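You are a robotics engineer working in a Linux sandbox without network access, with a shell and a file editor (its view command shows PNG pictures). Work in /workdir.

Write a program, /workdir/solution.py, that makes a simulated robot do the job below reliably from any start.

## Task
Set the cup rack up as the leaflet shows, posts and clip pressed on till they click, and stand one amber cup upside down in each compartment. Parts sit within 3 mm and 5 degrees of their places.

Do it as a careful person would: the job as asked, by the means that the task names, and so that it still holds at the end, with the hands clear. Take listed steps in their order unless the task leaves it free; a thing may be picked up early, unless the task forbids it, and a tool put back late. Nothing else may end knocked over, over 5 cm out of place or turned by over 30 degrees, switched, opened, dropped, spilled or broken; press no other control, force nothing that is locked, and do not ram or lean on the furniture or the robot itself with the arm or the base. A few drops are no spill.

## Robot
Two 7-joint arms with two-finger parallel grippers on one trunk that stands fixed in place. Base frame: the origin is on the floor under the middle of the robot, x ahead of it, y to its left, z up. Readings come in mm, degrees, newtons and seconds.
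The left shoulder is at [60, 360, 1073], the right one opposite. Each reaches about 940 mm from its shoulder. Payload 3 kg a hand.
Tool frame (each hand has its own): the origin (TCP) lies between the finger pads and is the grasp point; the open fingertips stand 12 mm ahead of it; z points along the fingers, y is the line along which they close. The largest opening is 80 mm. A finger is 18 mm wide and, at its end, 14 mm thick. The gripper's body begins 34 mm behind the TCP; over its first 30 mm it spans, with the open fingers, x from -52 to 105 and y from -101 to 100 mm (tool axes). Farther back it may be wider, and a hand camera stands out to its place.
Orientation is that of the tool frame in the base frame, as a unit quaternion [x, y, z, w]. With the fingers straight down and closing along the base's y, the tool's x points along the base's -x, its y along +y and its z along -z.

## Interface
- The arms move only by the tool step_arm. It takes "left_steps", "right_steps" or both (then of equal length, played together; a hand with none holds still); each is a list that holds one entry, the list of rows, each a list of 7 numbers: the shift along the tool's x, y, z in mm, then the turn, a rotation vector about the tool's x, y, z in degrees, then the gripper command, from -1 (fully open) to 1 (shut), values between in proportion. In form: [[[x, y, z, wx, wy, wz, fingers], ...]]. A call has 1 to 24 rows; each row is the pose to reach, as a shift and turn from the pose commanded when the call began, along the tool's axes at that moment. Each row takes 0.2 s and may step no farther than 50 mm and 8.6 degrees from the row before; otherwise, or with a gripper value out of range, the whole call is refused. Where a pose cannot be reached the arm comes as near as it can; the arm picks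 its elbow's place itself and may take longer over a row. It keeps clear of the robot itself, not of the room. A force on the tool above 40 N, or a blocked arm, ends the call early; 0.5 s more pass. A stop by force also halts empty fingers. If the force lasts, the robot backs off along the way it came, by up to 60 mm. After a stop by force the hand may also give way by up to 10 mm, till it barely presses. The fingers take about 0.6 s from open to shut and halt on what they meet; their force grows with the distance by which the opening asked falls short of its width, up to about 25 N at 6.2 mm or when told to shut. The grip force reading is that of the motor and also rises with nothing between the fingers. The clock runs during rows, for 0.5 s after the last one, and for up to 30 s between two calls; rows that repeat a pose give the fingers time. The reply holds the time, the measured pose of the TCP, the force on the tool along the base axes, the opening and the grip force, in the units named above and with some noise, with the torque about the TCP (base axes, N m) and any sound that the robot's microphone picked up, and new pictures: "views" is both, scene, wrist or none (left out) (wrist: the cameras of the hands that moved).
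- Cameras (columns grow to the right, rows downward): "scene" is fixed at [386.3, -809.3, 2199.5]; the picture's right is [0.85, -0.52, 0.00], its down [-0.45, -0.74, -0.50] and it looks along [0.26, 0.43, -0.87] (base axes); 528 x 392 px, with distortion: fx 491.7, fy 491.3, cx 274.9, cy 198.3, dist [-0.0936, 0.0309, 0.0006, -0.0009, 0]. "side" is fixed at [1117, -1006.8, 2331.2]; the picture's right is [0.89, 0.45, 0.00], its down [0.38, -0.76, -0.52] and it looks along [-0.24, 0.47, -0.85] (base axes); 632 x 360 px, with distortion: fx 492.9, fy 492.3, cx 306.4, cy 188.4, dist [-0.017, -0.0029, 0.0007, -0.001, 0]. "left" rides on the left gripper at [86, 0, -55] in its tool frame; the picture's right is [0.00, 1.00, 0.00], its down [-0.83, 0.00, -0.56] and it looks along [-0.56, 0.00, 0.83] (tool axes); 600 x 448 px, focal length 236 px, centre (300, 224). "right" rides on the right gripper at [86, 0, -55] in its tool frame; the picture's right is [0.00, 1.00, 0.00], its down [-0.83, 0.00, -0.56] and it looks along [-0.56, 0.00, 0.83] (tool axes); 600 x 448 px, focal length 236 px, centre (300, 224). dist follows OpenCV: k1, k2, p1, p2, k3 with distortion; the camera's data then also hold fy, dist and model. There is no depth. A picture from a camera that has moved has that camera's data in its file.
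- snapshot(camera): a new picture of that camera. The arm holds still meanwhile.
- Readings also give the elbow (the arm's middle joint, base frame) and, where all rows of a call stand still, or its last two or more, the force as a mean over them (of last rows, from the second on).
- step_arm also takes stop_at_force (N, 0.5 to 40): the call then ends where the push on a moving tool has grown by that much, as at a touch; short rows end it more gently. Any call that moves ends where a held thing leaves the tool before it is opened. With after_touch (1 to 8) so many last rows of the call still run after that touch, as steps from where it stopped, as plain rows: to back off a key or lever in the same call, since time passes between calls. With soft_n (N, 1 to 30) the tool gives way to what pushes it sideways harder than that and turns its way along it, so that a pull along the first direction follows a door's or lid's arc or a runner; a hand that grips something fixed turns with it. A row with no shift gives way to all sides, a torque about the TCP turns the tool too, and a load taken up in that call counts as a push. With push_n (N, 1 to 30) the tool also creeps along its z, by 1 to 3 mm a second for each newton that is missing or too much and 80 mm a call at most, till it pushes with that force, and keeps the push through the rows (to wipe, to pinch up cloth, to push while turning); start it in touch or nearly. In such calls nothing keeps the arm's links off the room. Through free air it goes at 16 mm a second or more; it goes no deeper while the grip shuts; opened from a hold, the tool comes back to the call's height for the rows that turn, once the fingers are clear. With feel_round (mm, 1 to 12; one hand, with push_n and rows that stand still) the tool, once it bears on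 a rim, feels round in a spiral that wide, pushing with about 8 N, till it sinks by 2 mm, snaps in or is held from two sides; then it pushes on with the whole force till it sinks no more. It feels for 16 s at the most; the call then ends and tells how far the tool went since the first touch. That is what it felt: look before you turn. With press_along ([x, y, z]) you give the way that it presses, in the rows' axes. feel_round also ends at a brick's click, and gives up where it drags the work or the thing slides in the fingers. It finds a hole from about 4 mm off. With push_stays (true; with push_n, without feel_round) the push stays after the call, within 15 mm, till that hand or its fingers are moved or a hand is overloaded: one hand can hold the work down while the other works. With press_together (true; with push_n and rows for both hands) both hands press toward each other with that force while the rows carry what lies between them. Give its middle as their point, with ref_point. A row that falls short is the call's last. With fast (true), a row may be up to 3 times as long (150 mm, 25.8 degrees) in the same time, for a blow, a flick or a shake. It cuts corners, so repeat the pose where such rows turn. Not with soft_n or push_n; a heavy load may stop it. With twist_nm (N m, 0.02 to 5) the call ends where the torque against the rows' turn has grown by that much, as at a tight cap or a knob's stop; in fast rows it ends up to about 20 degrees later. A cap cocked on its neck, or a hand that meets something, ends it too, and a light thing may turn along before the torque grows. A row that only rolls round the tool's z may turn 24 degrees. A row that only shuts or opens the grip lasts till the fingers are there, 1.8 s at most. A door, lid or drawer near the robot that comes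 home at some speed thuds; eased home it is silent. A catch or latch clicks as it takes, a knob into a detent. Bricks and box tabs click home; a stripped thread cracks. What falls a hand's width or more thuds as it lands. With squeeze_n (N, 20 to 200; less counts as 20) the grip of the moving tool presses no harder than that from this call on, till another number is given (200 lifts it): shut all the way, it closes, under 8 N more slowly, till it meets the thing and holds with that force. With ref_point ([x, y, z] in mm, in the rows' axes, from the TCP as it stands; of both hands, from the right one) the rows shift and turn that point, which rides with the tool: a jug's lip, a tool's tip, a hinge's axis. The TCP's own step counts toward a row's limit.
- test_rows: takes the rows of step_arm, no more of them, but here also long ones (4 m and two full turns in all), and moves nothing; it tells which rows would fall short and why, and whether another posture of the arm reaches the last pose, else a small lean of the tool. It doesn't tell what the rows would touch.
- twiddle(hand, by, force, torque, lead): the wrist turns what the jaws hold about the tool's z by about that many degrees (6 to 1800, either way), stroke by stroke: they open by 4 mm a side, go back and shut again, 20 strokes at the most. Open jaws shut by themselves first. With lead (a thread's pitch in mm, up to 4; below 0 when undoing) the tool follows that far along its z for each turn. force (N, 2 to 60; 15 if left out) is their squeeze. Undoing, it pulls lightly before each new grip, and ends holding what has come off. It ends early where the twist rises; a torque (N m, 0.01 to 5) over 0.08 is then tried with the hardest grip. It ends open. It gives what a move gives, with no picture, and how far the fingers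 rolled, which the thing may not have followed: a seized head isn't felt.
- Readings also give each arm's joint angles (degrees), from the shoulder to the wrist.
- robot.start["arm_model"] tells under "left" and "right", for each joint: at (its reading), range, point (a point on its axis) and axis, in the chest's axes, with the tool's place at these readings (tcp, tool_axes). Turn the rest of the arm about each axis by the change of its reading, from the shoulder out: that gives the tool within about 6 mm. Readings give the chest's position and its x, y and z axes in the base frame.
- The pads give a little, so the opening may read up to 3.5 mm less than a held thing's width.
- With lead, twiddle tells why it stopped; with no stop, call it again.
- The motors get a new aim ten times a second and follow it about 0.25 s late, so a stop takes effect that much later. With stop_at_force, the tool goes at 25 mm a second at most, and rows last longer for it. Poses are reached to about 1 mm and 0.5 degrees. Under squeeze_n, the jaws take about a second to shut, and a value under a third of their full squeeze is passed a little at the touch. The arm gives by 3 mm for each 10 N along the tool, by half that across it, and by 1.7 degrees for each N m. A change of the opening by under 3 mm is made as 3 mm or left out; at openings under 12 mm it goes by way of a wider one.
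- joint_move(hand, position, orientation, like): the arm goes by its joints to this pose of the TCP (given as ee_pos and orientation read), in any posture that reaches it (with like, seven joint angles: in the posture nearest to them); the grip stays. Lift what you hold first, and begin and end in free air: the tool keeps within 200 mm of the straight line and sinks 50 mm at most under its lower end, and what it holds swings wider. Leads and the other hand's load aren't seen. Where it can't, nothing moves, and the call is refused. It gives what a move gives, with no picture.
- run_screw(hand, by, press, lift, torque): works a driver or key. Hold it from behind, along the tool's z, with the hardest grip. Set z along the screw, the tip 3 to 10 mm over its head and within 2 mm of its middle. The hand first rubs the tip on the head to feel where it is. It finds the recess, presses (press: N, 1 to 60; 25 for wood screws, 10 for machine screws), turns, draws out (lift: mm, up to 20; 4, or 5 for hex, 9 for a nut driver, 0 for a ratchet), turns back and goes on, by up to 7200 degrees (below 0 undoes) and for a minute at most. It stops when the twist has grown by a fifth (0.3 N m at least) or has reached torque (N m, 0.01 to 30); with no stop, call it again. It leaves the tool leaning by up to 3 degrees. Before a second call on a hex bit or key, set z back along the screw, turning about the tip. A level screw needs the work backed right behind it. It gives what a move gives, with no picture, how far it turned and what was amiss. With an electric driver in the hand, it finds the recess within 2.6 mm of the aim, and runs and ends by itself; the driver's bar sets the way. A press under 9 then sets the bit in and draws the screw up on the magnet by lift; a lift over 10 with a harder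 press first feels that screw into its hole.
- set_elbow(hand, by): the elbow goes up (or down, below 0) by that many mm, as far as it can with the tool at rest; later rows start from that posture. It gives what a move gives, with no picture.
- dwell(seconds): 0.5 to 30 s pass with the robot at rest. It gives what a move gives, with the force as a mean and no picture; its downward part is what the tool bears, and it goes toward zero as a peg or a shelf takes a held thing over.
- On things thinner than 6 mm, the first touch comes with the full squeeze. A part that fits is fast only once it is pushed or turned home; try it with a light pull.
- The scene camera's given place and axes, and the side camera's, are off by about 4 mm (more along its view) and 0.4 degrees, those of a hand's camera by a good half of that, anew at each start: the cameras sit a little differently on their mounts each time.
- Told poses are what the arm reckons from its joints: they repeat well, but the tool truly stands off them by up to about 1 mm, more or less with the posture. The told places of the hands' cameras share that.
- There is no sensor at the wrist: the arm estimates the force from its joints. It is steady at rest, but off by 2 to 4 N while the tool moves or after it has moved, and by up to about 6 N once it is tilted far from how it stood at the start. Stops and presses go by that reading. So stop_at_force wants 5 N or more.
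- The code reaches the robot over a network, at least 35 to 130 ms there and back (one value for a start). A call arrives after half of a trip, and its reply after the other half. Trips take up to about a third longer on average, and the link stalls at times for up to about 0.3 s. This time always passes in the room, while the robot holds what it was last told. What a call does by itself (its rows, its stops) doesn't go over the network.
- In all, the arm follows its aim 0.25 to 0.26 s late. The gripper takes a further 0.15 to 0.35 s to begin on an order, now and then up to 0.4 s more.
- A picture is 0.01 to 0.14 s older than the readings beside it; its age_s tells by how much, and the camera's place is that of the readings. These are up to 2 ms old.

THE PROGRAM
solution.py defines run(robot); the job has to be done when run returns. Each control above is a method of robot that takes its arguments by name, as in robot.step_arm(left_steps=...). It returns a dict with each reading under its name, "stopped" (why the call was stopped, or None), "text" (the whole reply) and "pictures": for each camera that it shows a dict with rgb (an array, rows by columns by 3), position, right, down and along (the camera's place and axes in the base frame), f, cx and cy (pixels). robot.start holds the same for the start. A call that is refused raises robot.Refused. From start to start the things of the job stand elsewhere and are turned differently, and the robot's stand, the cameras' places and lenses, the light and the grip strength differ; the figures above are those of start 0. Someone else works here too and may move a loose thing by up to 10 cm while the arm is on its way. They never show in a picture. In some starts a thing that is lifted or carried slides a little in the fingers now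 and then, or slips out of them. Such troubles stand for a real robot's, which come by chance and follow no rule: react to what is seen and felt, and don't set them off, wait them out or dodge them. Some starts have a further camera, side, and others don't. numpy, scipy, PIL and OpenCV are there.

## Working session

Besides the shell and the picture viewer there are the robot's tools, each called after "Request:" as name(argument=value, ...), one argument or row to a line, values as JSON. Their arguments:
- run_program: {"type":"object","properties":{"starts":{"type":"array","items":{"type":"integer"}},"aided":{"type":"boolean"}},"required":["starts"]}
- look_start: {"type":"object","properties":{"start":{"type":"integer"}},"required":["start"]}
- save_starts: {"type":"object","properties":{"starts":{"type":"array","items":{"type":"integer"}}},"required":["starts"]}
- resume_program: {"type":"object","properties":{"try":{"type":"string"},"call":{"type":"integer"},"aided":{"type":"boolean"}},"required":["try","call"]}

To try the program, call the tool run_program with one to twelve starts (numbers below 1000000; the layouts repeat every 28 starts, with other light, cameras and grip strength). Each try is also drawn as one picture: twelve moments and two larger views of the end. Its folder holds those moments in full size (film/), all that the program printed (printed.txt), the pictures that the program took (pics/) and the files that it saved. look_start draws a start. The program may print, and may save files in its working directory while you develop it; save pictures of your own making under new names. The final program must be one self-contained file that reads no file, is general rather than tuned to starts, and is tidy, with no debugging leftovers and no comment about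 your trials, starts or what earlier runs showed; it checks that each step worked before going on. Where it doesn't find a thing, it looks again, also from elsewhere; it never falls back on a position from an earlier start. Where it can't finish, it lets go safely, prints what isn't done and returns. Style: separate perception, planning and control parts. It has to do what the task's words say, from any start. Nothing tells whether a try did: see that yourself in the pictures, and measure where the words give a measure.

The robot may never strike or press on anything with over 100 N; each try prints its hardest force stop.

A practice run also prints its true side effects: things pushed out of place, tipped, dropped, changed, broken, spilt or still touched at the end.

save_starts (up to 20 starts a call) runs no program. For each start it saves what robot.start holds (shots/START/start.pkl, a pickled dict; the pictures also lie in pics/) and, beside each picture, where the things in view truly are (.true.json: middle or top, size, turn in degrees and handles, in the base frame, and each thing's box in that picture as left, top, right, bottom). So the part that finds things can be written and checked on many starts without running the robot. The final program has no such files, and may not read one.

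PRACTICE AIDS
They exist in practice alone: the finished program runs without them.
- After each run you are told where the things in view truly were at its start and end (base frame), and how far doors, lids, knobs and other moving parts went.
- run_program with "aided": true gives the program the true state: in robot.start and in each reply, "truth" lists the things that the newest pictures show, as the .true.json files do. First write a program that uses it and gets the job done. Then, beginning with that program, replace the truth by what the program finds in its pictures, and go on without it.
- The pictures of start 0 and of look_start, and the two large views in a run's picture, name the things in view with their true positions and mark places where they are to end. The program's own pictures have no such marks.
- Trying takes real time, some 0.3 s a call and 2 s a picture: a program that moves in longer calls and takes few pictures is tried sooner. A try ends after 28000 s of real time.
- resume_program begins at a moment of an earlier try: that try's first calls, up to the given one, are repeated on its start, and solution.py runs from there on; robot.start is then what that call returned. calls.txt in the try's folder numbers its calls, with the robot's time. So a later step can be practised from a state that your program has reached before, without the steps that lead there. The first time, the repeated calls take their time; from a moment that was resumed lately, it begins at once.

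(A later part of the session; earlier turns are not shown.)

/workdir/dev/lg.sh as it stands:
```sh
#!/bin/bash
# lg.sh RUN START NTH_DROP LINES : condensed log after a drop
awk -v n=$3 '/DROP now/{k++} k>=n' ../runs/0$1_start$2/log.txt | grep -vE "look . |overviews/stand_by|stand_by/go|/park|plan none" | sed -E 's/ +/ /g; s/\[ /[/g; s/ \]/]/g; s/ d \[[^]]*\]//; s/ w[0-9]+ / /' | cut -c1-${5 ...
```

View /workdir/runs/019_start88/film.png

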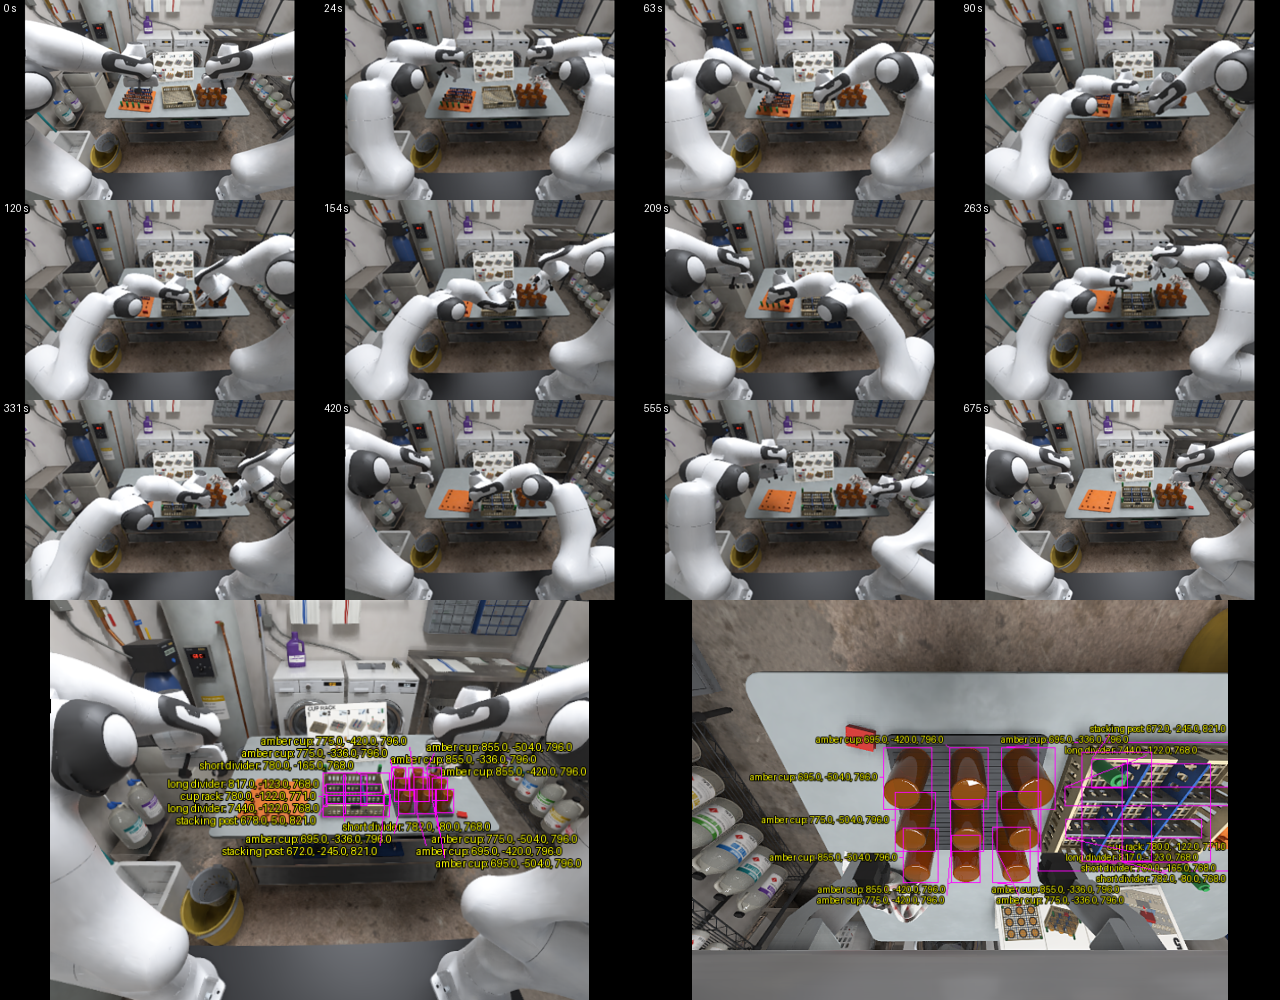

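```bash
cd /workdir/dev && ./lg.sh 19 88 1 400 170 | sed -n '138,400p' | grep -v "ok cup" | head -40; cat src/60_planning.py src/65_handover.py
```

```text
 guesses clip [275, 277, 279, 281, 283, 285] [655.2 -577.3 751.5] t94 [653.7 -568.1 768.5] t108
 NO rack [697.6 -120.9 740.9] -1.0 s 0.0 0 c 0.0 0.0
 ok rack [700.1 -122.1 741.6] -1.1 s 0.45 451 c 0.83 0.41
 guesses clip [287, 289] [654.6 -580. 747.9] t94 [647.2 -582.1 759.4] t89
 ok clip [639.3 -574.8 744.6] 110.5 s 0.42 269 c 1.0 1.0
 FOUND clip [287, 289] [653.8 -578.7 744.7] t90 true
 rescue none cpu 0.61
TROUBLE no clip is in sight and within reach
TEXT "time: 596.8\nleft_ee_pos: [722.8, 184.7, 992.3]\nleft_orientation: [-0.287, 0.955, -0.019, -0.076]\nleft_wrist_force: [1.0, 0.6, -0.4]\nleft_wrist_torque: [0.02, 0.
== looking again
 ok rack [697.7 -121.2 740.9] -1.0 s 0.45 4848 c 0.95 0.92
 ok tray [772.2 217.7 740.] -8.5 s 0.6 688 c 1.0 1.0
 ok clip [640. -576.2 744.7] 111.3 s 0.5 233 c 1.0 1.0
 rescue none cpu 0.59
TROUBLE no clip is in sight and within reach
TEXT "time: 626.4\nleft_ee_pos: [713.1, 219.5, 992.3]\nleft_orientation: [0.012, 0.997, 0.004, -0.08]\nleft_wrist_force: [2.7, 0.7, -0.7]\nleft_wrist_torque: [0.01, 0.28,
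== looking again
 ok rack [697.9 -121. 741.] -1.0 s 0.48 4552 c 0.94 0.92
 ok tray [772.2 218.2 739.9] -8.5 s 0.62 688 c 1.0 1.0
 ok clip [639.9 -575.9 745.] 111.8 s 0.59 254 c 0.99 1.0
== sliding the rack back
 ok rack [696.5 -121. 740.6] -1.0 s 0.5 1505 c 1.0 0.94
#316 t661 lower_fingers/feel R [557.4 -118.9 799.3] g 79.7 F [1.2 0.4 2.] j 8 29 13 
#317 t665 push/feel R [651.5 -120.8 798.6] g 79.7 F [-1.9 1.2 2.9] j 5 38 13 
#318 t668 slide_back/push R [641.5 -120.7 888.9] g 79.7 F [3.4 -1.4 0.2] j 1 25 18 
 ok rack [780. -122.2 740.5] -1.6 s 0.49 1695 c 0.96 0.94
== withdrawing the hands
#320 t669 back_off/rise R [641.3 -120.7 905.8] g 79.7 F [2.2 -0.9 0.9] j 0 22 20 
# ======================================================================================
# Planning: reach, free room and routes
# ======================================================================================

SHOULDERS = {"left": np.array([60.0, 360.0, 1073.0]), "right": np.array([60.0, -360.0, 1073.0])}
OTHER = {"left": "right", "right": "left"}
OUTWARD = {"left": 1, "right": -1}
ARM_LENGTH, WRIST_TO_TCP, WRIST_OFFSET = 719.0, 207.0, 88.0
MIDDLE_ROLL, MOST_ROLL, MOST_LEAN = {"left": -45, "right": 45}, 153, 58
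CAMERA_PLACE, CAMERA_LEAN = np.array([86.0, 0.0, -55.0]), 34.0
WIDE_OPEN = 80.0
HAND_SPHERES = np.array([(0, y, -10, 30) for y in (-40, 0, 40)] + [(0, y, -72, 45) for y in (-70, -25, 25, 70)]
                        + [(90, 0, -65, 35)] + [(0, 0, z, 58) for z in (-125, -175, -225)], float)


def pointing(yaw, lean=0.0):
    """The tool looking along `yaw` with its fingers down, leant forward about their closing line."""
    return turn(z=yaw) @ turn(y=180 - lean)


def lean_of(tool):
    return 180 - tilt_of(tool)


def looking_at(target, yaw, elevation, distance):
    """The tool pose whose camera looks down at the target by `elevation`, along `yaw`."""
    tool = pointing(yaw, 90 - elevation - CAMERA_LEAN)
    eye = apply(pose(target) @ turn(z=yaw) @ turn(y=elevation), (-distance, 0, 0))
    return pose(eye) @ tool @ pose(-CAMERA_PLACE)


def parked(side):
    return shift(640, 430 * OUTWARD[side], 1000) @ pointing(0)


def bearing(side, point):
    away = point - SHOULDERS[side]
    return np.degrees(np.arctan2(away[1], away[0]))


def shoulder_from_wrist(side, tool):
    return apply(inverse(tool), SHOULDERS[side]) + WRIST_TO_TCP * UP


def roll_of(side, tool):
    """How far the last joint has turned the hand's camera away from the shoulder."""
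    x, y, _ = shoulder_from_wrist(side, tool)
    return (np.degrees(np.arctan2(y, x)) - MIDDLE_ROLL[side] + 180) % 360 - 180 + MIDDLE_ROLL[side]


def spare_roll(side, tool):
    """How far the last joint is from its ends; the more the hand leans, the more that depends on the elbow."""
    return MOST_ROLL - 0.7 * lean_of(tool) - abs(roll_of(side, tool) - MIDDLE_ROLL[side])


def spare_reach(side, tool):
    """By how much the arm is short of being stretched at a tool pose; negative where it cannot get there."""
    if lean_of(tool) > MOST_LEAN or spare_roll(side, tool) < 0:
        return -np.inf
    x, y, z = shoulder_from_wrist(side, tool)
    return ARM_LENGTH - np.hypot(np.hypot(x, y) - WRIST_OFFSET, z)


def arm_spheres(side, tool):
    """Spheres (x, y, z, radius) that cover the hand, the wrist and the forearm."""
    shoulder = SHOULDERS[side]
    wrist = apply(tool, (*WRIST_OFFSET * unit(shoulder_from_wrist(side, tool)[:2]), -WRIST_TO_TCP))
    bend = np.sqrt(max(ARM_LENGTH ** 2 - np.sum((wrist - shoulder) ** 2), 0))
    forearm = np.linspace(wrist, (wrist + shoulder + bend * UP) / 2, 6)
    return np.vstack([np.c_[apply(tool, HAND_SPHERES[:, :3]), HAND_SPHERES[:, 3]], np.c_[forearm, np.full(6, 85)]])


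def arms_clear(side, tools, other_tool, margin=42.0):
    """Whether an arm keeps clear of the other one at all these tool poses."""
    own, other = np.vstack([arm_spheres(side, tool) for tool in tools]), arm_spheres(OTHER[side], other_tool)
    return bool(np.min(cdist(own[:, :3], other[:, :3]) - own[:, 3:] - other[:, 3]) > margin)


@lru_cache(maxsize=64)
def hand_corners(gap):
    """The points of a hand that can be its lowest."""
    ys = (-gap / 2 - 14, -gap / 2, gap / 2, gap / 2 + 14)
    return np.vstack([lattice((-6, 6), ys, [12]), lattice((-9, 9), ys, [9]),
                      lattice((-15, 15), np.linspace(-101, 101, 9), [-36]),
                      lattice((-53, 72, 112), (-20, 20), (-44, -84)), circle(70, -250, 8)[:, :3]])


def backed_off(tool, distance):
    """The tool drawn back as steeply as it can go without a finger brushing what lies between them."""
    closing = tool[:3, 1]
    return pose(distance * unit(UP - closing[2] * closing)) @ tool


def free_room(tool, gap, obstacles, level):
    """The room, up to 10 mm, that the obstacle points and the table leave a hand that comes from above."""
    lowest = apply(tool, hand_corners(gap))[:, 2].min()
    near = obstacles[(obstacles[:, 2] > lowest - 10) & (np.abs(obstacles[:, :2] - tool[:2, 3]).max(axis=1) < 150)]
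    room = min(lowest - level, 10.0)
    for distance in (0, 12, 30):
        if len(near) and room > 0:
            room = min(room, clearance(hand_solids(gap), apply(inverse(backed_off(tool, distance)), near)))
    return room


def stations(start, route, spacing=25.0):
    """Closely spaced poses along a route."""
    tools = []
    for first, second in zip([start, *route], route):
        distance, angle = apart(first, second)
        count = 1 + int(max(distance, 2 * angle) / spacing)
        tools += [between(first, second, (k + 1) / count) for k in range(count)]
    return tools


def plan_route(side, start, goal, moving, obstacles, level):
    """Waypoints up, across and down to the goal that keep the moving points (tool frame) above all obstacles."""
    way = [start, goal]
    rolls = [roll_of(side, tool) for tool in way]
    if abs(rolls[1] - rolls[0]) > 120:
        middle = between(start, goal, 0.5)[:3, 3]
        way.insert(1, pose(middle) @ pointing(bearing(side, middle) + np.mean(rolls)))
    height, tree = -np.inf, cKDTree(obstacles[:, :2])
    for tool in [start, *stations(start, way[1:])]:
        points = apply(tool, moving)
        tops = [obstacles[below, 2].max(initial=level + MAT_HEIGHT) for below in tree.query_ball_point(points[:, :2], 28)]
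        height = max(height, tool[2, 3] + np.max(tops - points[:, 2]) + 15)
    raised = [shift(z=max(0, height - tool[2, 3])) @ tool for tool in way]
    route = [*raised, goal]
    return [tool for before, tool in zip([start, *route], route) if max(apart(before, tool)) > 1e-3] or [goal]


# ======================================================================================
# Planning: grasps, pushes and viewpoints
# ======================================================================================

@dataclass
class Grasp:
    """A tool pose in a thing's frame, the thing's width there, and what speaks against it.

    The fingers come `slack` wider than the thing, and turned by `skew`, by which they turn it as they shut.
    """
    tool: np.ndarray
    width: float
    cost: float = 0.0
    slack: float = 15.0
    skew: tuple = (0, 0, 0)

    @property
    def opening(self):
        return min(self.width + self.slack, WIDE_OPEN)


@dataclass
class Transfer:
    """How a hand takes a thing and brings it to a goal, with the tool's poses there."""
    side: str
    thing: Thing
    grasp: Grasp
    take: np.ndarray
    leave: np.ndarray
    cost: float


@lru_cache
def grasps(shape):
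    """The grasps from above on a standing thing, the best first."""
    if shape is RACK:
        found = [Grasp(shift(RACK_WALL / 2 - RACK_HALF[0], offset, RACK_HEIGHT - 4 + up) @ pointing(yaw, lean),
                       RACK_WALL, 0.1 * abs(offset) + 0.3 * abs(lean) + up)
                 for offset, yaw, lean, up in product((0, 70, -70), (90, -90), (0, 15, -15, -30), (0, 9))]
    elif shape in DIVIDERS:
        found = [Grasp(shift(0, offset, shape.height - 4) @ pointing(-90, lean), shape.width,
                       0.15 * abs(offset) + 0.3 * abs(lean))
                 for offset, lean in product((0, 20, -20, 40, -40), range(-30, 19, 6))]
    elif shape is CLIP:
        found = [Grasp(shift(z=shape.height - 3) @ pointing(-90, lean), shape.width, 0.3 * abs(lean))
                 for lean in range(-30, 21, 10)]
    else:
        z, leans = (POST_SHOULDER - 8, range(0, 41, 8)) if shape is POST else (CUP_HEIGHT - 13, range(-30, 26, 5))
        found = [Grasp(shift(z=z) @ pointing(0, lean) @ shift(z=-3), shape.width, 0.3 * abs(lean)) for lean in leans]
    return sorted(found, key=lambda grasp: grasp.cost)


@lru_cache
def spins(shape):
    """The turns about its own z that leave a shape as it is."""
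    step = 15 if shape.rounds else 360 if shape in (RACK, TRAY) else 180
    return [turn(z=angle) for angle in range(0, 360, step)]


def strain_of(side, tool, roll=0.0, margin=1.0):
    """How awkward a tool pose is for an arm that would like a certain roll; infinite if it cannot get there."""
    spare = spare_reach(side, tool)
    if spare < 8 * margin:
        return np.inf
    return 0.4 * max(0, 30 - spare) + 0.01 * abs(roll_of(side, tool) - roll) + 0.1 * max(0, 18 - spare_roll(side, tool))


def easiest(side, tools, roll, gap, obstacles, level, margin=1.0):
    """The least strain among tool poses, and the pose that has it; infinite if the hand gets to none."""
    best = (np.inf, None)
    for strain, k in sorted((strain_of(side, tool, roll, margin), k) for k, tool in enumerate(tools)):
        if strain < best[0]:
            room = free_room(tools[k], gap, obstacles, level)
            if room > 1.5 * margin and strain + max(0, 7 - room) < best[0]:
                best = (strain + max(0, 7 - room), tools[k])
    return best


def plan_transfer(world, things, goal, choice):
    """The easiest way to bring one of some like things to the goal with one of a choice of grasps, or None."""
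    best = None
    for thing in things:
        ends = [(place, obstacle_points(world.others(thing, *world.load(thing))
                                        + placed_at(place, world.members(thing)))) for place in (goal, thing.pose)]
        for grasp, side in product(choice, sorted(SHOULDERS.keys() - world.busy_sides())):
            cost, tools = grasp.cost, []
            for place, obstacles in ends:
                if cost < (best.cost - 0.5 if best else np.inf):
                    options = [place @ spin @ grasp.tool for spin in spins(thing.shape)]
                    roll = roll_of(side, tools[0]) if tools else 0.0
                    strain, tool = easiest(side, options, roll, grasp.opening, obstacles, world.level)
                    cost, tools = cost + strain, [tool, *tools]
            if cost < (best.cost - 0.5 if best else np.inf):
                best = Transfer(side, thing, grasp, *tools, cost)
    return best


def plan_delivery(world, side, part, own, goal, margin=0.3):
    """The tool pose that brings a part, held at the pose `own` in the tool frame, to the goal; or None."""
    tools = [goal @ spin @ inverse(own) for spin in spins(part.shape)]
    return easiest(side, tools, 0.0, part.shape.width + 10, obstacle_points(world.others(part)), world.level, margin)[1]


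def plan_press(world, part):
    """The side and the tool pose that set the shut fingertips on top of a part, or None."""
    obstacles = obstacle_points(world.others(part))
    for lean, side in product((0, 8, 16, 24), SHOULDERS):
        tools = [part.pose @ shift(z=part.shape.height) @ pointing(yaw, lean) @ shift(z=-12) for yaw in range(0, 360, 30)]
        tool = easiest(side, tools, 0.0, 0.0, obstacles, world.level)[1]
        if tool is not None:
            return side, tool
    return None


def plan_drag(world, carrier, goal):
    """How to slide the rack by its front wall, or the tray by a divider or else a post that stands in it."""
    def handles(shapes):
        return [Grasp(part.own @ spin @ grasp.tool, grasp.width, grasp.cost + 0.05 * part.own[0, 3] + abs(part.own[1, 3]))
                for part in world.load(carrier) if part.shape in shapes
                for grasp in grasps(part.shape) for spin in spins(part.shape)]

    choices = [grasps(RACK)] if carrier.shape is RACK else [handles(DIVIDERS), handles([POST])]
    return next(filter(None, (plan_transfer(world, [carrier], goal, choice) for choice in choices)), None)


def plan_push(world, carrier, target):
    """The side and the tool poses (before, at and after the touch) to push a carrier with two fingers, or None."""
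    way = apply(inverse(carrier.pose), target)
    axis = int(abs(way[1]) > abs(way[0]))
    half, lean, height = (RACK_HALF, 30, 48) if carrier.shape is RACK else (TRAY_HALF, 0, 2.5)
    touch = upright(*carrier.pose[:2, 3], world.level, yaw_of(carrier.pose) + 90 * axis + 180 * (way[axis] < 0))
    touch = touch @ shift(-half[axis] - 8, 0, height)
    tools = [touch @ shift(x) @ pointing(0, lean) @ shift(z=-12) for x in (-10, 0, abs(way[axis]))]
    room = free_room(tools[0], WIDE_OPEN, obstacle_points(world.others()), world.level)
    spares = {side: min(spare_reach(side, tool) for tool in tools) for side in SHOULDERS}
    side = max(spares, key=spares.get)
    return (side, *tools) if spares[side] > 8 and room > 1.5 else None


def viewpoints(side, target, level, swings, elevations, distances):
    """Tool poses within reach and well above the table from which a hand's camera sees the target."""
    for swing, elevation, distance in product(swings, elevations, distances):
        tool = looking_at(target, bearing(side, target) + swing, elevation, distance)
        if (25 < spare_reach(side, tool) < 400 and apply(tool, hand_corners(WIDE_OPEN))[:, 2].min() > level + 135
                and arms_clear(side, [tool], parked(OTHER[side]))):
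            yield tool


def plan_overviews(side, target, level, swings):
    """For each swing to the side, the steepest view of the target that the hand can get."""
    firsts = [next(viewpoints(side, target, level, [swing], range(65, 24, -5), (320, 380)), None) for swing in swings]
    return [tool for tool in firsts if tool is not None]


def plan_close_views(side, target, level, swings):
    """A steep and a flat view of the target, from as near as the hand gets."""
    firsts = [next(viewpoints(side, target, level, (1.4 * swing, swing), range(top, 24, -5), range(220, 401, 45)), None)
              for swing, top in zip(swings, (65, 45))]
    return [tool for tool in firsts if tool is not None]


def plan_watch(world, side, present, holder, gap, shape, place):
    """Where one hand watches best a part that the other holds, across that hand's own line of sight."""
    points = apply(place, shape.skin[::3])
    middle = points.mean(axis=0)
    across = unit(np.cross(UP, middle - apply(holder, CAMERA_PLACE)))

    def worth(tool):
        eye = apply(tool, CAMERA_PLACE)
        hidden = hidden_by(hand_solids(gap), *(apply(inverse(holder), p) for p in (eye, points)), 2.0)
        return (1 - hidden.mean()) * (0.3 + abs(unit(middle - eye) @ across)) / np.linalg.norm(middle - eye)

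    def effort(tool):
        return 0.85 if tool is present else 1 + apart(present, tool)[0] / 2000

    options = [*viewpoints(side, middle - 30 * UP, world.level, range(-60, 61, 15), (27, 35, 43), (300, 360, 420, 480))]
    if unit(apply(turn(y=CAMERA_LEAN), apply(inverse(present), middle) - CAMERA_PLACE))[2] > 0.93:
        options.append(present)
    for tool in sorted(options, key=lambda tool: -worth(tool) / effort(tool)):
        if arms_clear(side, stations(present, [tool], 50), holder) and arms_clear(side, [tool], holder, 50):
            return tool
    return present


# ======================================================================================
# Planning: picking up a part that has fallen over, and righting it between the hands
# ======================================================================================

MEETING_POINTS = [(x, y, TABLE_HEIGHT + z) for z in (150, 200) for y in (120, 0, -120) for x in (740, 690)]
APPROACHES = [(15, (0, 0, 0)), (7, (0, 0, 0))] + [(slack, (side * cant, 0, side * twist)) for slack, cant, twist
                                                  in ((9, 8, 0), (13, 0, 14), (21, 0, 28), (32, 0, 45)) for side in (1, -1)]


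@dataclass
class Handover:
    """The tool poses at which the other hand takes a part over, and its grasp."""
    give: np.ndarray
    take: np.ndarray
    grasp: Grasp


@lru_cache
def all_grasps(shape):
    """The grasps on a part from all sides, but for its spins."""
    middle, found = shape.height / 2, []
    if shape.rounds:
        for z in (20, 33, 46) if shape is POST else (16, 38, 60, 78):
            width = shape.width if shape is POST else 2 * np.interp(z, shape.rounds[0][1::2], shape.rounds[0][::2])
            found += [(shift(z=z) @ pointing(0, lean), width, 0.05 * abs(z - middle)) for lean in range(0, 360, 15)]
    else:
        offsets = (0,) if shape is CLIP else np.linspace(-1, 1, 9) * (shape.skin[:, 1].max() - 14)
        for y, lean in product(offsets, range(-45, 46, 15)):
            cost = 0.04 * abs(y) + 0.1 * abs(lean)
            found += [(shift(0, y, shape.height - 9) @ pointing(-90, lean), shape.width, cost),
                      (shift(0, y, 9) @ pointing(-90, 180 + lean), shape.width, cost)]
            found += [(shift(0, y, middle) @ turn(y=90) @ pointing(yaw, lean), shape.height, cost) for yaw in (90, -90)]
    if shape is POST:
        found += [(shift(z=middle) @ turn(x=side) @ shift(x), shape.height, 4) for side in (90, -90) for x in (0, 4, -4)]
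    if shape is CLIP:
        found += [(shift(z=z) @ pointing(0, lean), 2 * CLIP_HALF, 0) for z in (7, 15, 23) for lean in range(0, 360, 15)]
    depths = (0, 6, 12) if shape in DIVIDERS else (0, 4, 8)
    return [Grasp(tool @ shift(z=-short), width, cost + 0.4 * short) for tool, width, cost in found for short in depths]


@lru_cache(maxsize=64)
def hand_points(gap):
    """Points that fill a hand."""
    grid = lattice(np.arange(-54, 113, 9), np.arange(-99, 100, 9), np.arange(11, -140, -9))
    inside = [(grid @ planes[:, :3].T + planes[:, 3]).max(axis=1) <= 0 for planes in hand_solids(gap)]
    return grid[np.any(inside, axis=0)]


def plan_meeting(world, part, giver, held, grasp):
    """Where two hands, leaning toward each other, can both be at their grasps on a part; or None."""
    tools = {giver: held.tool, OTHER[giver]: grasp.tool}
    left, right = tools["left"][:3, 2], tools["right"][:3, 2]
    y, z = unit(right - left), -unit(right + left)
    frame = pose((held.tool + grasp.tool)[:3, 3] / 2, np.c_[np.cross(y, z), y, z])
    obstacles = obstacle_points(world.others(part))
    for yaw, point in product((0, 25, -25), MEETING_POINTS):
        place = upright(*point, yaw) @ inverse(frame)
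        if (sum(strain_of(side, place @ tool) for side, tool in tools.items()) < 4.5
                and all(spare_reach(side, place @ tool @ shift(z=-150)) > 8 for side, tool in tools.items())
                and apply(place, part.shape.skin)[:, 2].min() > world.level + 30
                and clearance(part.shape.solids, apply(inverse(place), obstacles)) > 20
                and all(free_room(shift(z=-15) @ place @ tool, WIDE_OPEN, obstacles, world.level) > 9
                        for tool in tools.values())):
            return Handover(place @ held.tool, place @ grasp.tool, grasp)
    return None


def handovers(world, part, giver, held, choice):
    """The ways to pass a held part to one of a choice of grasps of the other hand, the best first."""
    options = [Grasp(spin @ grasp.tool, grasp.width, grasp.cost + 15 * slant) for grasp in choice
               for spin in spins(part.shape) if (slant := abs(held.tool[:, 2] @ spin @ grasp.tool[:, 2])) < 0.37]
    giver_points = apply(held.tool, hand_points(held.opening))
    for grasp in sorted(options, key=lambda grasp: grasp.cost)[:400]:
        solids, back = hand_solids(grasp.opening), inverse(grasp.tool)
        if clearance(solids, apply(back, part.shape.skin)) > 3 and clearance(solids, apply(back, giver_points)) > 7:
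            if handover := plan_meeting(world, part, giver, held, grasp):
                yield handover


def useful_grasps(world, part, goals):
    """For each hand, the grasps with which it can bring the part to one of the goals."""
    return {side: [grasp for grasp in grasps(part.shape)
                   if any(plan_delivery(world, side, part, inverse(grasp.tool), goal, 2.0) is not None for goal in goals)]
            for side in SHOULDERS}


def plan_handover(world, part, giver, held, useful, twice=True):
    """A handover that gives the other hand a useful grasp, or else the first of two that lead to one; or None."""
    taker = OTHER[giver]
    direct = next(handovers(world, part, giver, held, useful[taker]), None)
    if direct or not twice:
        return direct
    firsts = islice(handovers(world, part, giver, held, all_grasps(part.shape)), 30)
    return next((first for first in firsts if plan_handover(world, part, taker, first.grasp, useful, False)), None)


def pickups(world, part, slack, skew):
    """The ways in which a hand can take a part as it lies, the easiest first."""
    obstacles, askew, floor, found = obstacle_points(world.others()), turn(*skew), world.floor_of(part), []
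    for grasp in (replace(grasp, slack=slack, skew=skew) for grasp in all_grasps(part.shape)):
        tools = [tool for spin in spins(part.shape) if lean_of(tool := part.pose @ spin @ grasp.tool @ askew) < 50]
        for side in SHOULDERS:
            costs = [grasp.cost + 0.25 * lean_of(tool) + strain_of(side, tool) for tool in tools]
            for cost, tool in sorted(zip(costs, tools), key=lambda pair: pair[0]):
                if cost < np.inf and (room := free_room(tool, grasp.opening, obstacles, floor)) > 0.8:
                    held = replace(grasp, tool=inverse(part.pose) @ tool @ inverse(askew))
                    found.append(Transfer(side, part, held, tool, tool, cost + 0.3 * max(0, 5 - room)))
                    break
    return sorted(found, key=lambda option: option.cost)


def plan_rescue(world, part, goals):
    """How to pick up a part that lies in any way, if possible so that it can get to one of the goals; or None."""
    useful, makeshifts = useful_grasps(world, part, goals), []
    for approach in APPROACHES:
        options = pickups(world, part, *approach)
        for twice, option in [*product([False], options), *product([True], options[:10])]:
            own = inverse(option.grasp.tool)
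            if (any(plan_delivery(world, option.side, part, own, goal, 2.0) is not None for goal in goals)
                    or plan_handover(world, part, option.side, option.grasp, useful, twice)):
                return option
        makeshifts += options
        if len(makeshifts) > 150:
            break
    return next(iter(makeshifts), None)


def plan_fetch(world, seats):
    """Which part to take next for like seats, and how. Parts that lie about or are in the way come first."""
    shape, goals = seats[0].shape, [world.goal(seat) for seat in seats]
    loose = sorted(world.loose(shape), key=lambda part: apart(part.pose, goals[0])[0])
    astray = [part for part in loose if part.carrier is world.rack or tilt_of(part.pose) > 6]
    for part in astray:
        if transfer := plan_transfer(world, [part], goals[0], grasps(shape)) or plan_rescue(world, part, goals):
            return transfer
    standing = [part for part in loose if part not in astray]
    transfers = (plan_transfer(world, standing, goal, grasps(shape)) for goal in goals)
    return next(filter(None, chain(transfers, (plan_rescue(world, part, goals) for part in standing))), None)


def plan_laying_down(world, side, part):
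    """The tool pose, turned as it is, that lays a held part on the freest spot of the table within reach."""
    tool, skin = part.carrier.pose, apply(part.pose, part.shape.skin)
    taken = cKDTree(obstacle_points(world.others(part))[:, :2])
    spots = lattice(*[np.arange(low + 100, high - 100, 30) for low, high in WORK_AREA], [world.level])
    moves = [pose(spot - [*part.middle[:2], skin[:, 2].min()]) for spot in spots]
    return max(moves, key=lambda move: taken.query(apply(move, skin)[:, :2])[0].min() - strain_of(side, move @ tool)) @ tool
```

```bash
cd /workdir/dev && cat src/10_geometry.py src/20_shapes.py src/25_world.py
```

```text
"""Sets the cup rack up as its leaflet shows and stands a cup in each compartment.

Lengths are in mm and angles in degrees. A pose is a 4 x 4 matrix.
"""
from collections import Counter
from contextlib import suppress
from dataclasses import dataclass, field, replace
from functools import cached_property, lru_cache, partial
from itertools import chain, islice, product

import cv2
import numpy as np
from scipy.ndimage import maximum_filter, maximum_filter1d
from scipy.spatial import cKDTree
from scipy.spatial.distance import cdist
from scipy.spatial.transform import Rotation

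# ======================================================================================
# Geometry
# ======================================================================================

UP = np.array([0.0, 0.0, 1.0])


def pose(position=(0, 0, 0), rotation=None):
    result = np.eye(4)
    result[:3, 3] = position
    if rotation is not None:
        result[:3, :3] = rotation
    return result


def shift(x=0.0, y=0.0, z=0.0):
    return pose((x, y, z))


def turn(x=0.0, y=0.0, z=0.0):
    """The turn by a rotation vector."""
    return pose(rotation=cv2.Rodrigues(np.radians([x, y, z]))[0])


def nudge(step):
    """The pose of six numbers: a shift and a rotation vector."""
    return shift(*step[:3]) @ turn(*step[3:6])


def as_step(motion):
    """The inverse of nudge."""
    return np.r_[motion[:3, 3], Rotation.from_matrix(motion[:3, :3]).as_rotvec(degrees=True)]


def inverse(motion):
    back = motion[:3, :3].T
    return pose(-back @ motion[:3, 3], back)


def apply(motion, points):
    return np.asarray(points, float) @ motion[:3, :3].T + motion[:3, 3]


def upright(x, y, z, yaw=0.0):
    return shift(x, y, z) @ turn(z=yaw)


def yaw_of(motion):
    return np.degrees(np.arctan2(motion[1, 0], motion[0, 0]))


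def tilt_of(motion):
    """The angle between a pose's z axis and the vertical."""
    return np.degrees(np.arccos(np.clip(motion[2, 2], -1, 1)))


def unit(vectors):
    return vectors / np.maximum(np.linalg.norm(vectors, axis=-1, keepdims=True), 1e-9)


def apart(first, second):
    """The distance and the angle between two poses."""
    step = as_step(inverse(first) @ second)
    return np.linalg.norm(step[:3]), np.linalg.norm(step[3:])


def between(first, second, share):
    return first @ nudge(share * as_step(inverse(first) @ second))


# A solid is convex: an array of planes (normal, offset) whose values are negative inside it.

def box(xs, ys, zs):
    planes = []
    for axis, span in zip(np.eye(3), (xs, ys, zs)):
        planes += [[*-axis, min(span)], [*axis, -max(span)]]
    return np.array(planes)


def frustum(r0, z0, r1, z1):
    slope = (r1 - r0) / (z1 - z0)
    sides = [[np.cos(a), np.sin(a), -slope, slope * z0 - r0] for a in np.radians(np.arange(0, 360, 22.5))]
    return np.array(sides + [[0, 0, -1, z0], [0, 0, 1, -z1]])


def first_hits(solids, eye, points, margin=0.0):
    """After what share of its way each ray from the eye to a point meets the solids, grown by a margin; else 1."""
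    rays, shares = points - eye, np.ones(len(points))
    for planes in solids:
        height = planes[:, :3] @ eye + planes[:, 3] - margin
        rate = rays @ planes[:, :3].T
        rate[np.abs(rate) < 1e-9] = 1e-9
        crossing = -height / rate
        enter = np.where(rate < 0, crossing, 0).max(axis=1, initial=0)
        leave = np.where(rate > 0, crossing, 1).min(axis=1)
        shares = np.where(enter < np.minimum(leave, shares), enter, shares)
    return shares


def hidden_by(solids, eye, points, margin=0.0):
    """Which points the solids, grown by a margin, hide from the eye."""
    return first_hits(solids, eye, points, margin) < 1 - 0.5 / np.linalg.norm(points - eye, axis=1)


def clearance(solids, points):
    """A lower bound of the distance from the points to the solids; negative where one is inside."""
    return min((points @ planes[:, :3].T + planes[:, 3]).max(axis=1).min() for planes in solids)


# An outline is an array of edge samples: a point, the direction of the edge there, and the
# direction toward its brighter side (zero where that depends on what lies behind).

def line(start, end, spacing=4.0, bright=(0, 0, 0)):
    start, end = np.array(start, float), np.array(end, float)
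    count = max(1, round(np.linalg.norm(end - start) / spacing))
    shares = (np.arange(count)[:, None] + 0.5) / count
    return np.c_[start + shares * (end - start), np.tile([*unit(end - start), *bright], (count, 1))]


def polyline(corners, spacing=4.0, bright=(0, 0, 0)):
    return np.vstack([line(a, b, spacing, bright) for a, b in zip(corners, corners[1:])])


def circle(radius, z, count, bright_outside=0):
    angles = np.linspace(0, 2 * np.pi, count, endpoint=False)
    outward = np.c_[np.cos(angles), np.sin(angles), np.zeros(count)]
    return np.c_[radius * outward + z * UP, np.cross(UP, outward), bright_outside * outward]


def moved(outline, x=0.0, y=0.0, z=0.0):
    return outline + np.r_[x, y, z, np.zeros(6)]


def mirrored(outline, *axes):
    """The outline with its mirror images across the given axes."""
    for axis in axes:
        flip = np.ones(9)
        flip[axis::3] = -1
        outline = np.vstack([outline, outline * flip])
    return outline


def flanks(r0, z0, r1, z1, eye, spacing=2.5):
    """The two lines along which the eye sees a frustum end."""
    slope = (r1 - r0) / (z1 - z0)
    cosine = (r0 + slope * (eye[2] - z0)) / max(np.hypot(eye[0], eye[1]), 1e-6)
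    if abs(cosine) >= 1:
        return np.zeros((0, 9))
    angles = np.arctan2(eye[1], eye[0]) + np.array([-1, 1]) * np.arccos(cosine)
    return np.vstack([line((r0 * c, r0 * s, z0), (r1 * c, r1 * s, z1), spacing)
                      for c, s in zip(np.cos(angles), np.sin(angles))])


def lattice(xs, ys, zs):
    return np.array(list(product(xs, ys, zs)), float)


# ======================================================================================
# Shapes of the kit and of the hands
#
# A thing's origin is the middle of its foot and z is up. The x axes of the rack and the
# tray point away from their fronts; dividers and the clip are long along y.
# ======================================================================================

RACK_HALF = (115.0, 135.0)
RACK_WALL, RACK_FLOOR, RACK_HEIGHT = 6.0, 6.0, 62.0
CELL = (218 / 3, 258 / 3)
SOCKET = (105.0, 125.0)
TRAY_HALF, TRAY_HEIGHT = (134.7, 140.0), 8.0
FORK_ROWS, FRONT_ROW, RINGS, RIB = (-38.0, 10.0, 58.0, 106.0), -100.0, (-38.0, 12.0, 62.0, 112.0), -102.0
DIVIDER_HEIGHT = 44.0
POST_PEG, POST_SHOULDER, POST_HEIGHT = 11.0, 55.0, 60.0
CLIP_HALF, CLIP_LEGS, CLIP_HEIGHT = 19.7, 18.0, 30.0
CUP_HEIGHT, CUP_TOP_RADIUS, MAT_HEIGHT = 92.0, 23.0, 10.0


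@dataclass(eq=False)
class Shape:
    """What a thing looks like.

    `body` holds points that show the colour, `rounds` frustums and `windows` edges on the x faces.
    A glossy thing mirrors its surroundings along its outline.
    """
    name: str
    colour: str
    solids: list
    edges: np.ndarray
    body: np.ndarray = None
    rounds: tuple = ()
    windows: np.ndarray = field(default_factory=lambda: np.zeros((0, 9)))
    width: float = 0.0
    height: float = 0.0
    glossy: bool = False

    def outline(self, eye):
        """The edges that an eye, given in the shape's frame, sees."""
        windows = self.windows[np.abs(unit(eye - self.windows[:, :3])[:, 0]) > 0.25]
        edges = np.vstack([self.edges, windows] + [flanks(*section, eye) for section in self.rounds])
        return edges[~hidden_by(self.solids, eye, edges[:, :3], -0.25 - 0.012 * self.width)]

    def middle_at(self, place):
        return apply(place, self.height / 2 * UP)

    @cached_property
    def skin(self):
        """Points spread over the surface."""
        rings = [circle(r, z, 16) for r0, z0, r1, z1 in self.rounds
                 for r, z in np.linspace((r0, z0), (r1, z1), 2 + int((z1 - z0) / 10))]
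        return np.vstack([self.edges] + rings)[:, :3]


def rack_shape():
    (a, b), top = RACK_HALF, RACK_HEIGHT
    ia, ib = a - RACK_WALL, b - RACK_WALL
    quarter = [
        polyline([(a, 0, top), (a, b, top), (0, b, top)], 3),
        polyline([(ia, 0, top), (ia, b - 20, top), (a - 20, b - 20, top), (a - 20, ib, top), (0, ib, top)], 3,
                 bright=(1, 1, 0)),
        moved(circle(5.6, top, 12, bright_outside=1), *SOCKET),
        line((a, b, 3), (a, b, top), 6),
    ]
    mesh_x, mesh_y = CELL[0] / 5, CELL[1] / 6
    for i, j, side in product(range(1, 8, 2), range(0, 9, 2), (-1, 1)):
        x, y = i * mesh_x, (j + 0.5) * mesh_y
        quarter.append([[x + side * (mesh_x / 2 - 2), y, RACK_FLOOR, 0, 1, 0, side, 0, 0],
                        [x, y + side * (mesh_y / 2 - 2), RACK_FLOOR, 1, 0, 0, 0, side, 0]])
    solids = [box((s * ia, s * a), (-b, b), (0, top)) for s in (-1, 1)]
    solids += [box((-a, a), (s * ib, s * b), (0, top)) for s in (-1, 1)]
    solids += [box((s * (a - 20), s * a), (t * (b - 20), t * b), (0, top)) for s in (-1, 1) for t in (-1, 1)]
    solids.append(box((-a, a), (-b, b), (0, RACK_FLOOR - 1)))
    rim = mirrored(moved(polyline([(a - 3, 20, top), (a - 3, b - 3, top), (0, b - 3, top)], 14), z=-12), 0, 1)
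    return Shape("rack", "tan", solids, mirrored(np.vstack(quarter), 0, 1), rim[:, :3], height=top)


def tray_shape():
    """A plate with forks for the dividers, rings for the posts and a rib for the clip."""
    (a, b), top = TRAY_HALF, TRAY_HEIGHT
    edges = [mirrored(np.vstack([line((a, 0, top), (a, b - 14, top)), line((0, b, top), (a - 14, b, top))]), 0, 1)]
    edges += [moved(circle(8, top + POST_PEG, 8), FRONT_ROW, y) for y in RINGS]
    edges += [moved(line((0, -23, 18), (0, 23, 18), 6), FRONT_ROW + x, RIB, top) for x in (-3, 3)]
    edges += [moved(mirrored(line((5, 88, 14), (5, 104, 14), 5), 0, 1), x, 0, top) for x in FORK_ROWS]
    rim = mirrored(polyline([(a - 6, 0, top), (a - 6, b - 6, top), (0, b - 6, top)], 14), 0, 1)
    return Shape("tray", "orange", [box((-a, a), (-b, b), (0, top))], np.vstack(edges), rim[:, :3], height=top)


def divider_shape(name, colour, half, cell, notches_up):
    top, notch = DIVIDER_HEIGHT, cell / 2
    profile = [(0, top), (notch - 4.8, top), (notch - 2.3, top - 4), (notch - 2.3, top / 2),
               (notch + 2.3, top / 2), (notch + 2.3, top - 4), (notch + 4.8, top), (half - 3, top),
               (half, top - 3), (half, 3), (half - 3, 0), (0, 0)]
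    corners = [(2, y, z if notches_up else top - z) for y, z in profile]
    edges = [polyline(corners, 3)] + [line((0, y, z), (2, y, z)) for _, y, z in corners[1:-1]]
    angles = np.radians([0, 45, 90, 135, 180])
    arch = np.c_[np.zeros(5), 5.5 * np.cos(angles), 5.5 + 5.5 * np.sin(angles)]
    window = polyline([*arch, *-arch, arch[0]], 5)
    windows = [moved(window, 2, y, top / 2) for y in (19, cell - 19, cell, cell + 19)]
    windows.append(moved(window[window[:, 1] > 0], 2, 0, top / 2))
    body = lattice([0], np.linspace(4 - half, half - 4, 20), (5, top - 5))
    return Shape(name, colour, [box((-2, 2), (-half, half), (0, top))], mirrored(np.vstack(edges), 0, 1), body,
                 windows=mirrored(np.vstack(windows), 0, 1), width=4.0, height=top)


def post_shape():
    rounds = ((4.7, 1.5, 4.7, POST_PEG), (8.8, POST_PEG, 8.8, POST_SHOULDER), (4.7, POST_SHOULDER, 4.7, POST_HEIGHT))
    edges = np.vstack([circle(8.8, POST_PEG, 24), circle(8.8, POST_SHOULDER, 24), circle(4.7, POST_HEIGHT, 14)])
    return Shape("post", "green", [frustum(*section) for section in rounds], edges,
                 lattice((-4, 4), (-4, 4), np.linspace(15, 50, 6)), rounds, width=18.0, height=POST_HEIGHT)


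def clip_shape():
    side, slot, half, top = 6.5, 3.4, CLIP_HALF, CLIP_HEIGHT
    edges = np.vstack([polyline([(side, 0, 0), (side, half, 0), (side, half, top), (side, 0, top)], 2),
                       polyline([(0, half, CLIP_LEGS), (slot, half, CLIP_LEGS), (slot, half, 3)], 2),
                       line((0, half, top), (side, half, top), 1.5)])
    solids = [box((-side, side), (-half, half), (CLIP_LEGS, top))]
    solids += [box((s * slot, s * side), (-half, half), (0, top)) for s in (-1, 1)]
    return Shape("clip", "red", solids, mirrored(edges, 0, 1),
                 lattice((-4.5, 4.5), np.linspace(-16, 16, 5), (6, 16, 26)), width=2 * side, height=top)


def cup_shape():
    wall = (27.9, 0.7, CUP_TOP_RADIUS, CUP_HEIGHT - 0.7)
    edges = np.vstack([circle(*wall[:2], 48), circle(*wall[2:], 56)])
    body = np.vstack([circle(17, z, 8) for z in (15, 40, 65, 88)])[:, :3]
    return Shape("cup", "amber", [frustum(*wall)], edges, body, (wall,), width=47.0, height=CUP_HEIGHT, glossy=True)


RACK, TRAY, POST, CLIP, CUP = rack_shape(), tray_shape(), post_shape(), clip_shape(), cup_shape()
LONG_DIVIDER = divider_shape("long divider", "grey", 128.0, CELL[1], notches_up=True)
SHORT_DIVIDER = divider_shape("short divider", "blue", 108.0, CELL[0], notches_up=False)
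DIVIDERS, PUSH_FITS = (LONG_DIVIDER, SHORT_DIVIDER), (POST, CLIP)


@lru_cache(maxsize=64)
def hand_solids(gap, with_camera=True):
    """The hand in its tool frame."""
    half = gap / 2
    solids = [box((-12, 12), (-101, 101), (-46, -34)), box((-19, 19), (-101, 101), (-112, -44)),
              box((-53, -28), (-24, 24), (-82, -41)), frustum(48, -270, 48, -105)]
    for s in (-1, 1):
        solids += [box((-9, 9), (s * half, s * (half + 14)), (-6, 12)),
                   box((-10, 10), (s * (half + 8), s * (half + 21)), (-16, -6)),
                   box((-11, 11), (s * (half + 11), s * (half + 27)), (-34, -15))]
    if with_camera:
        solids += [box((70, 112), (-15, 15), (-84, -46)), box((20, 80), (-10, 10), (-100, -66))]
    return solids


def pads_shape(gap):
    """The edges of the finger pads that a hand's own camera sees."""
    y = gap / 2
    edges = [line((5.6, y + 1, 11.4), (5.6, y + 8.5, 11.4), 0.8, (0, 0, 1)),
             line((8.75, y + 9.5, -5), (8.75, y + 9.5, 8), 1.2, (0, 1, 0)),
             line((-8.75, y + 0.1, -5.5), (-8.75, y + 0.1, 0), 1.0, (0, -1, 0)),
             line((-8.75, y + 1, -6.1), (-8.75, y + 7.5, -6.25), 0.8, (-1, 0, 0)),
             line((-7.5, y + 8.7, -6), (7.5, y + 8.7, -6), 1.5, (0, 1, 0))]
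    return Shape("pads", "dark", [], mirrored(np.vstack(edges), 1))


# ======================================================================================
# What is known of the table
# ======================================================================================

TABLE_HEIGHT = 740.0
WORK_AREA = ((560.0, 1040.0), (-700.0, 500.0))


@dataclass(eq=False)
class Seat:
    """A place in the rack, given in the rack's frame."""
    name: str
    shape: Shape
    place: np.ndarray

    @property
    def depth(self):
        return RACK_HEIGHT - self.place[2, 3]

    def holds(self, own, slack=0.0):
        """Whether a part with this pose in the rack sits here. Slots and sockets guide dividers and posts."""
        error = inverse(nearest_like(self.shape, self.place, own)) @ own
        play = 2.2 if self.shape in (CUP, CLIP) else 4.0
        return np.hypot(*error[:2, 3]) < play + slack and abs(error[2, 3]) < 4 + slack and tilt_of(error) < 4 + slack


def leaflet_seats():
    """The places in the order of the leaflet's steps."""
    depths, sides = {1: "far", 0: "middle", -1: "near"}, {1: "left", 0: "middle", -1: "right"}
    seats = [Seat(f"{depths[i]} long divider", LONG_DIVIDER, upright(i * CELL[0] / 2, 0, RACK_FLOOR))
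             for i in (1, -1)]
    seats += [Seat(f"{sides[j]} short divider", SHORT_DIVIDER, upright(0, j * CELL[1] / 2, RACK_FLOOR, 90))
              for j in (-1, 1)]
    seats += [Seat(f"{depths[i]} {sides[j]} post", POST, upright(i * SOCKET[0], j * SOCKET[1], RACK_HEIGHT - POST_PEG))
              for i, j in ((1, -1), (1, 1), (-1, 1), (-1, -1))]
    seats.append(Seat("clip", CLIP, upright(RACK_WALL / 2 - RACK_HALF[0], 0, RACK_HEIGHT - CLIP_LEGS)))
    seats += [Seat(f"{depths[i]} {sides[j]} cup", CUP, upright(i * (CELL[0] + 0.4), j * (CELL[1] + 0.4), RACK_FLOOR))
              for i in (1, 0, -1) for j in (1, 0, -1)]
    return seats


def nearest_like(shape, goal, place):
    """Of the poses in which a shape looks as it does at the goal, the one nearest to a place."""
    spin = yaw_of(inverse(goal) @ place)
    return goal @ turn(z=spin if shape.rounds else 180 * round(spin / 180))


SEATS = leaflet_seats()
TRAY_STANDS = ([(LONG_DIVIDER, shift(x, 0, TRAY_HEIGHT)) for x in FORK_ROWS[:2]]
               + [(SHORT_DIVIDER, shift(x, 0, TRAY_HEIGHT)) for x in FORK_ROWS[2:]]
               + [(POST, shift(FRONT_ROW, y, TRAY_HEIGHT)) for y in RINGS]
               + [(CLIP, shift(FRONT_ROW, RIB, TRAY_HEIGHT))])


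@dataclass(eq=False)
class Thing:
    """A thing whose pose `own` is given on its carrier (rack, tray or hand), or else in the base frame."""
    shape: Shape
    own: np.ndarray
    carrier: object = None
    seat: Seat = None
    clicked: bool = False

    @property
    def pose(self):
        return self.own if self.carrier is None else self.carrier.pose @ self.own

    @property
    def middle(self):
        return self.shape.middle_at(self.pose)

    def put(self, place, carrier=None, seat=None):
        self.own = place if carrier is None else inverse(carrier.pose) @ place
        self.carrier, self.seat = carrier, seat

    def put_in_hand(self, place, hand):
        """The fingers bring what they shut on to their middle."""
        self.put(place, hand)
        self.own = shift(y=-self.shape.middle_at(self.own)[1]) @ self.own


@dataclass
class World:
    level: float = TABLE_HEIGHT
    rack: Thing = None
    tray: Thing = None
    parts: list = field(default_factory=list)

    def things(self):
        return [thing for thing in (self.rack, self.tray, *self.parts) if thing]

    def load(self, carrier):
        return [part for part in self.parts if part.carrier is carrier]

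    def members(self, carrier, without=()):
        return alone(carrier.shape) + [(part.shape, part.own) for part in self.load(carrier) if part not in without]

    def others(self, *without):
        return [(thing.shape, thing.pose) for thing in self.things() if thing not in without]

    def loose(self, shape):
        return [part for part in self.parts if part.shape is shape and not part.seat]

    def open_seats(self):
        return [seat for seat in SEATS if not any(part.seat is seat for part in self.parts)]

    def missing(self):
        """The shapes of which fewer parts are known than the rack takes."""
        return list(Counter(seat.shape for seat in SEATS) - Counter(part.shape for part in self.parts))

    def goal(self, seat):
        return self.rack.pose @ seat.place

    def blocked(self, seat):
        """Whether a loose part lies in or over a seat."""
        points = [apply(inverse(seat.place) @ part.own, part.shape.skin) for part in self.load(self.rack) if not part.seat]
        return any(clearance(seat.shape.solids, skin * [1, 1, 0] + 20 * UP) < 0 for skin in points)

    def beside_rack(self, part):
        """Whether a part lies outside the rack, so close to it that the walls can be in a hand's way."""
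        x, y, _ = apply(inverse(self.rack.pose), part.middle)
        return part.carrier is not self.rack and x < RACK_HALF[0] and abs(y) < RACK_HALF[1] + 105

    def busy_sides(self):
        return {part.carrier.side for part in self.parts if part.carrier not in (None, self.rack, self.tray)}

    def floor_of(self, part):
        return self.level + {self.tray: TRAY_HEIGHT, self.rack: RACK_FLOOR}.get(part.carrier, 0)

    def levelled(self, carrier):
        return upright(*carrier.pose[:2, 3], self.level, yaw_of(carrier.pose))

    def free_stands(self, shape):
        """The stands in the tray that no known part is in."""
        taken = [part.own for part in self.load(self.tray) if part.shape is shape]
        return [own for kind, own in TRAY_STANDS if kind is shape and all(apart(own, other)[0] > 20 for other in taken)]

    def carrier_under(self, point):
        return next((carrier for carrier, half in ((self.rack, RACK_HALF), (self.tray, TRAY_HALF))
                     if np.all(np.abs(apply(inverse(carrier.pose), point)[:2]) < half)), None)

    def add(self, shape, place):
        """Takes note of a part, with the carrier that it stands on and the seat that it sits in."""
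        part = Thing(shape, place)
        part.put(place, self.carrier_under(part.middle))
        if part.carrier is self.rack:
            part.seat = next((seat for seat in self.open_seats() if seat.shape is shape and seat.holds(part.own)), None)
        self.parts.append(part)
```

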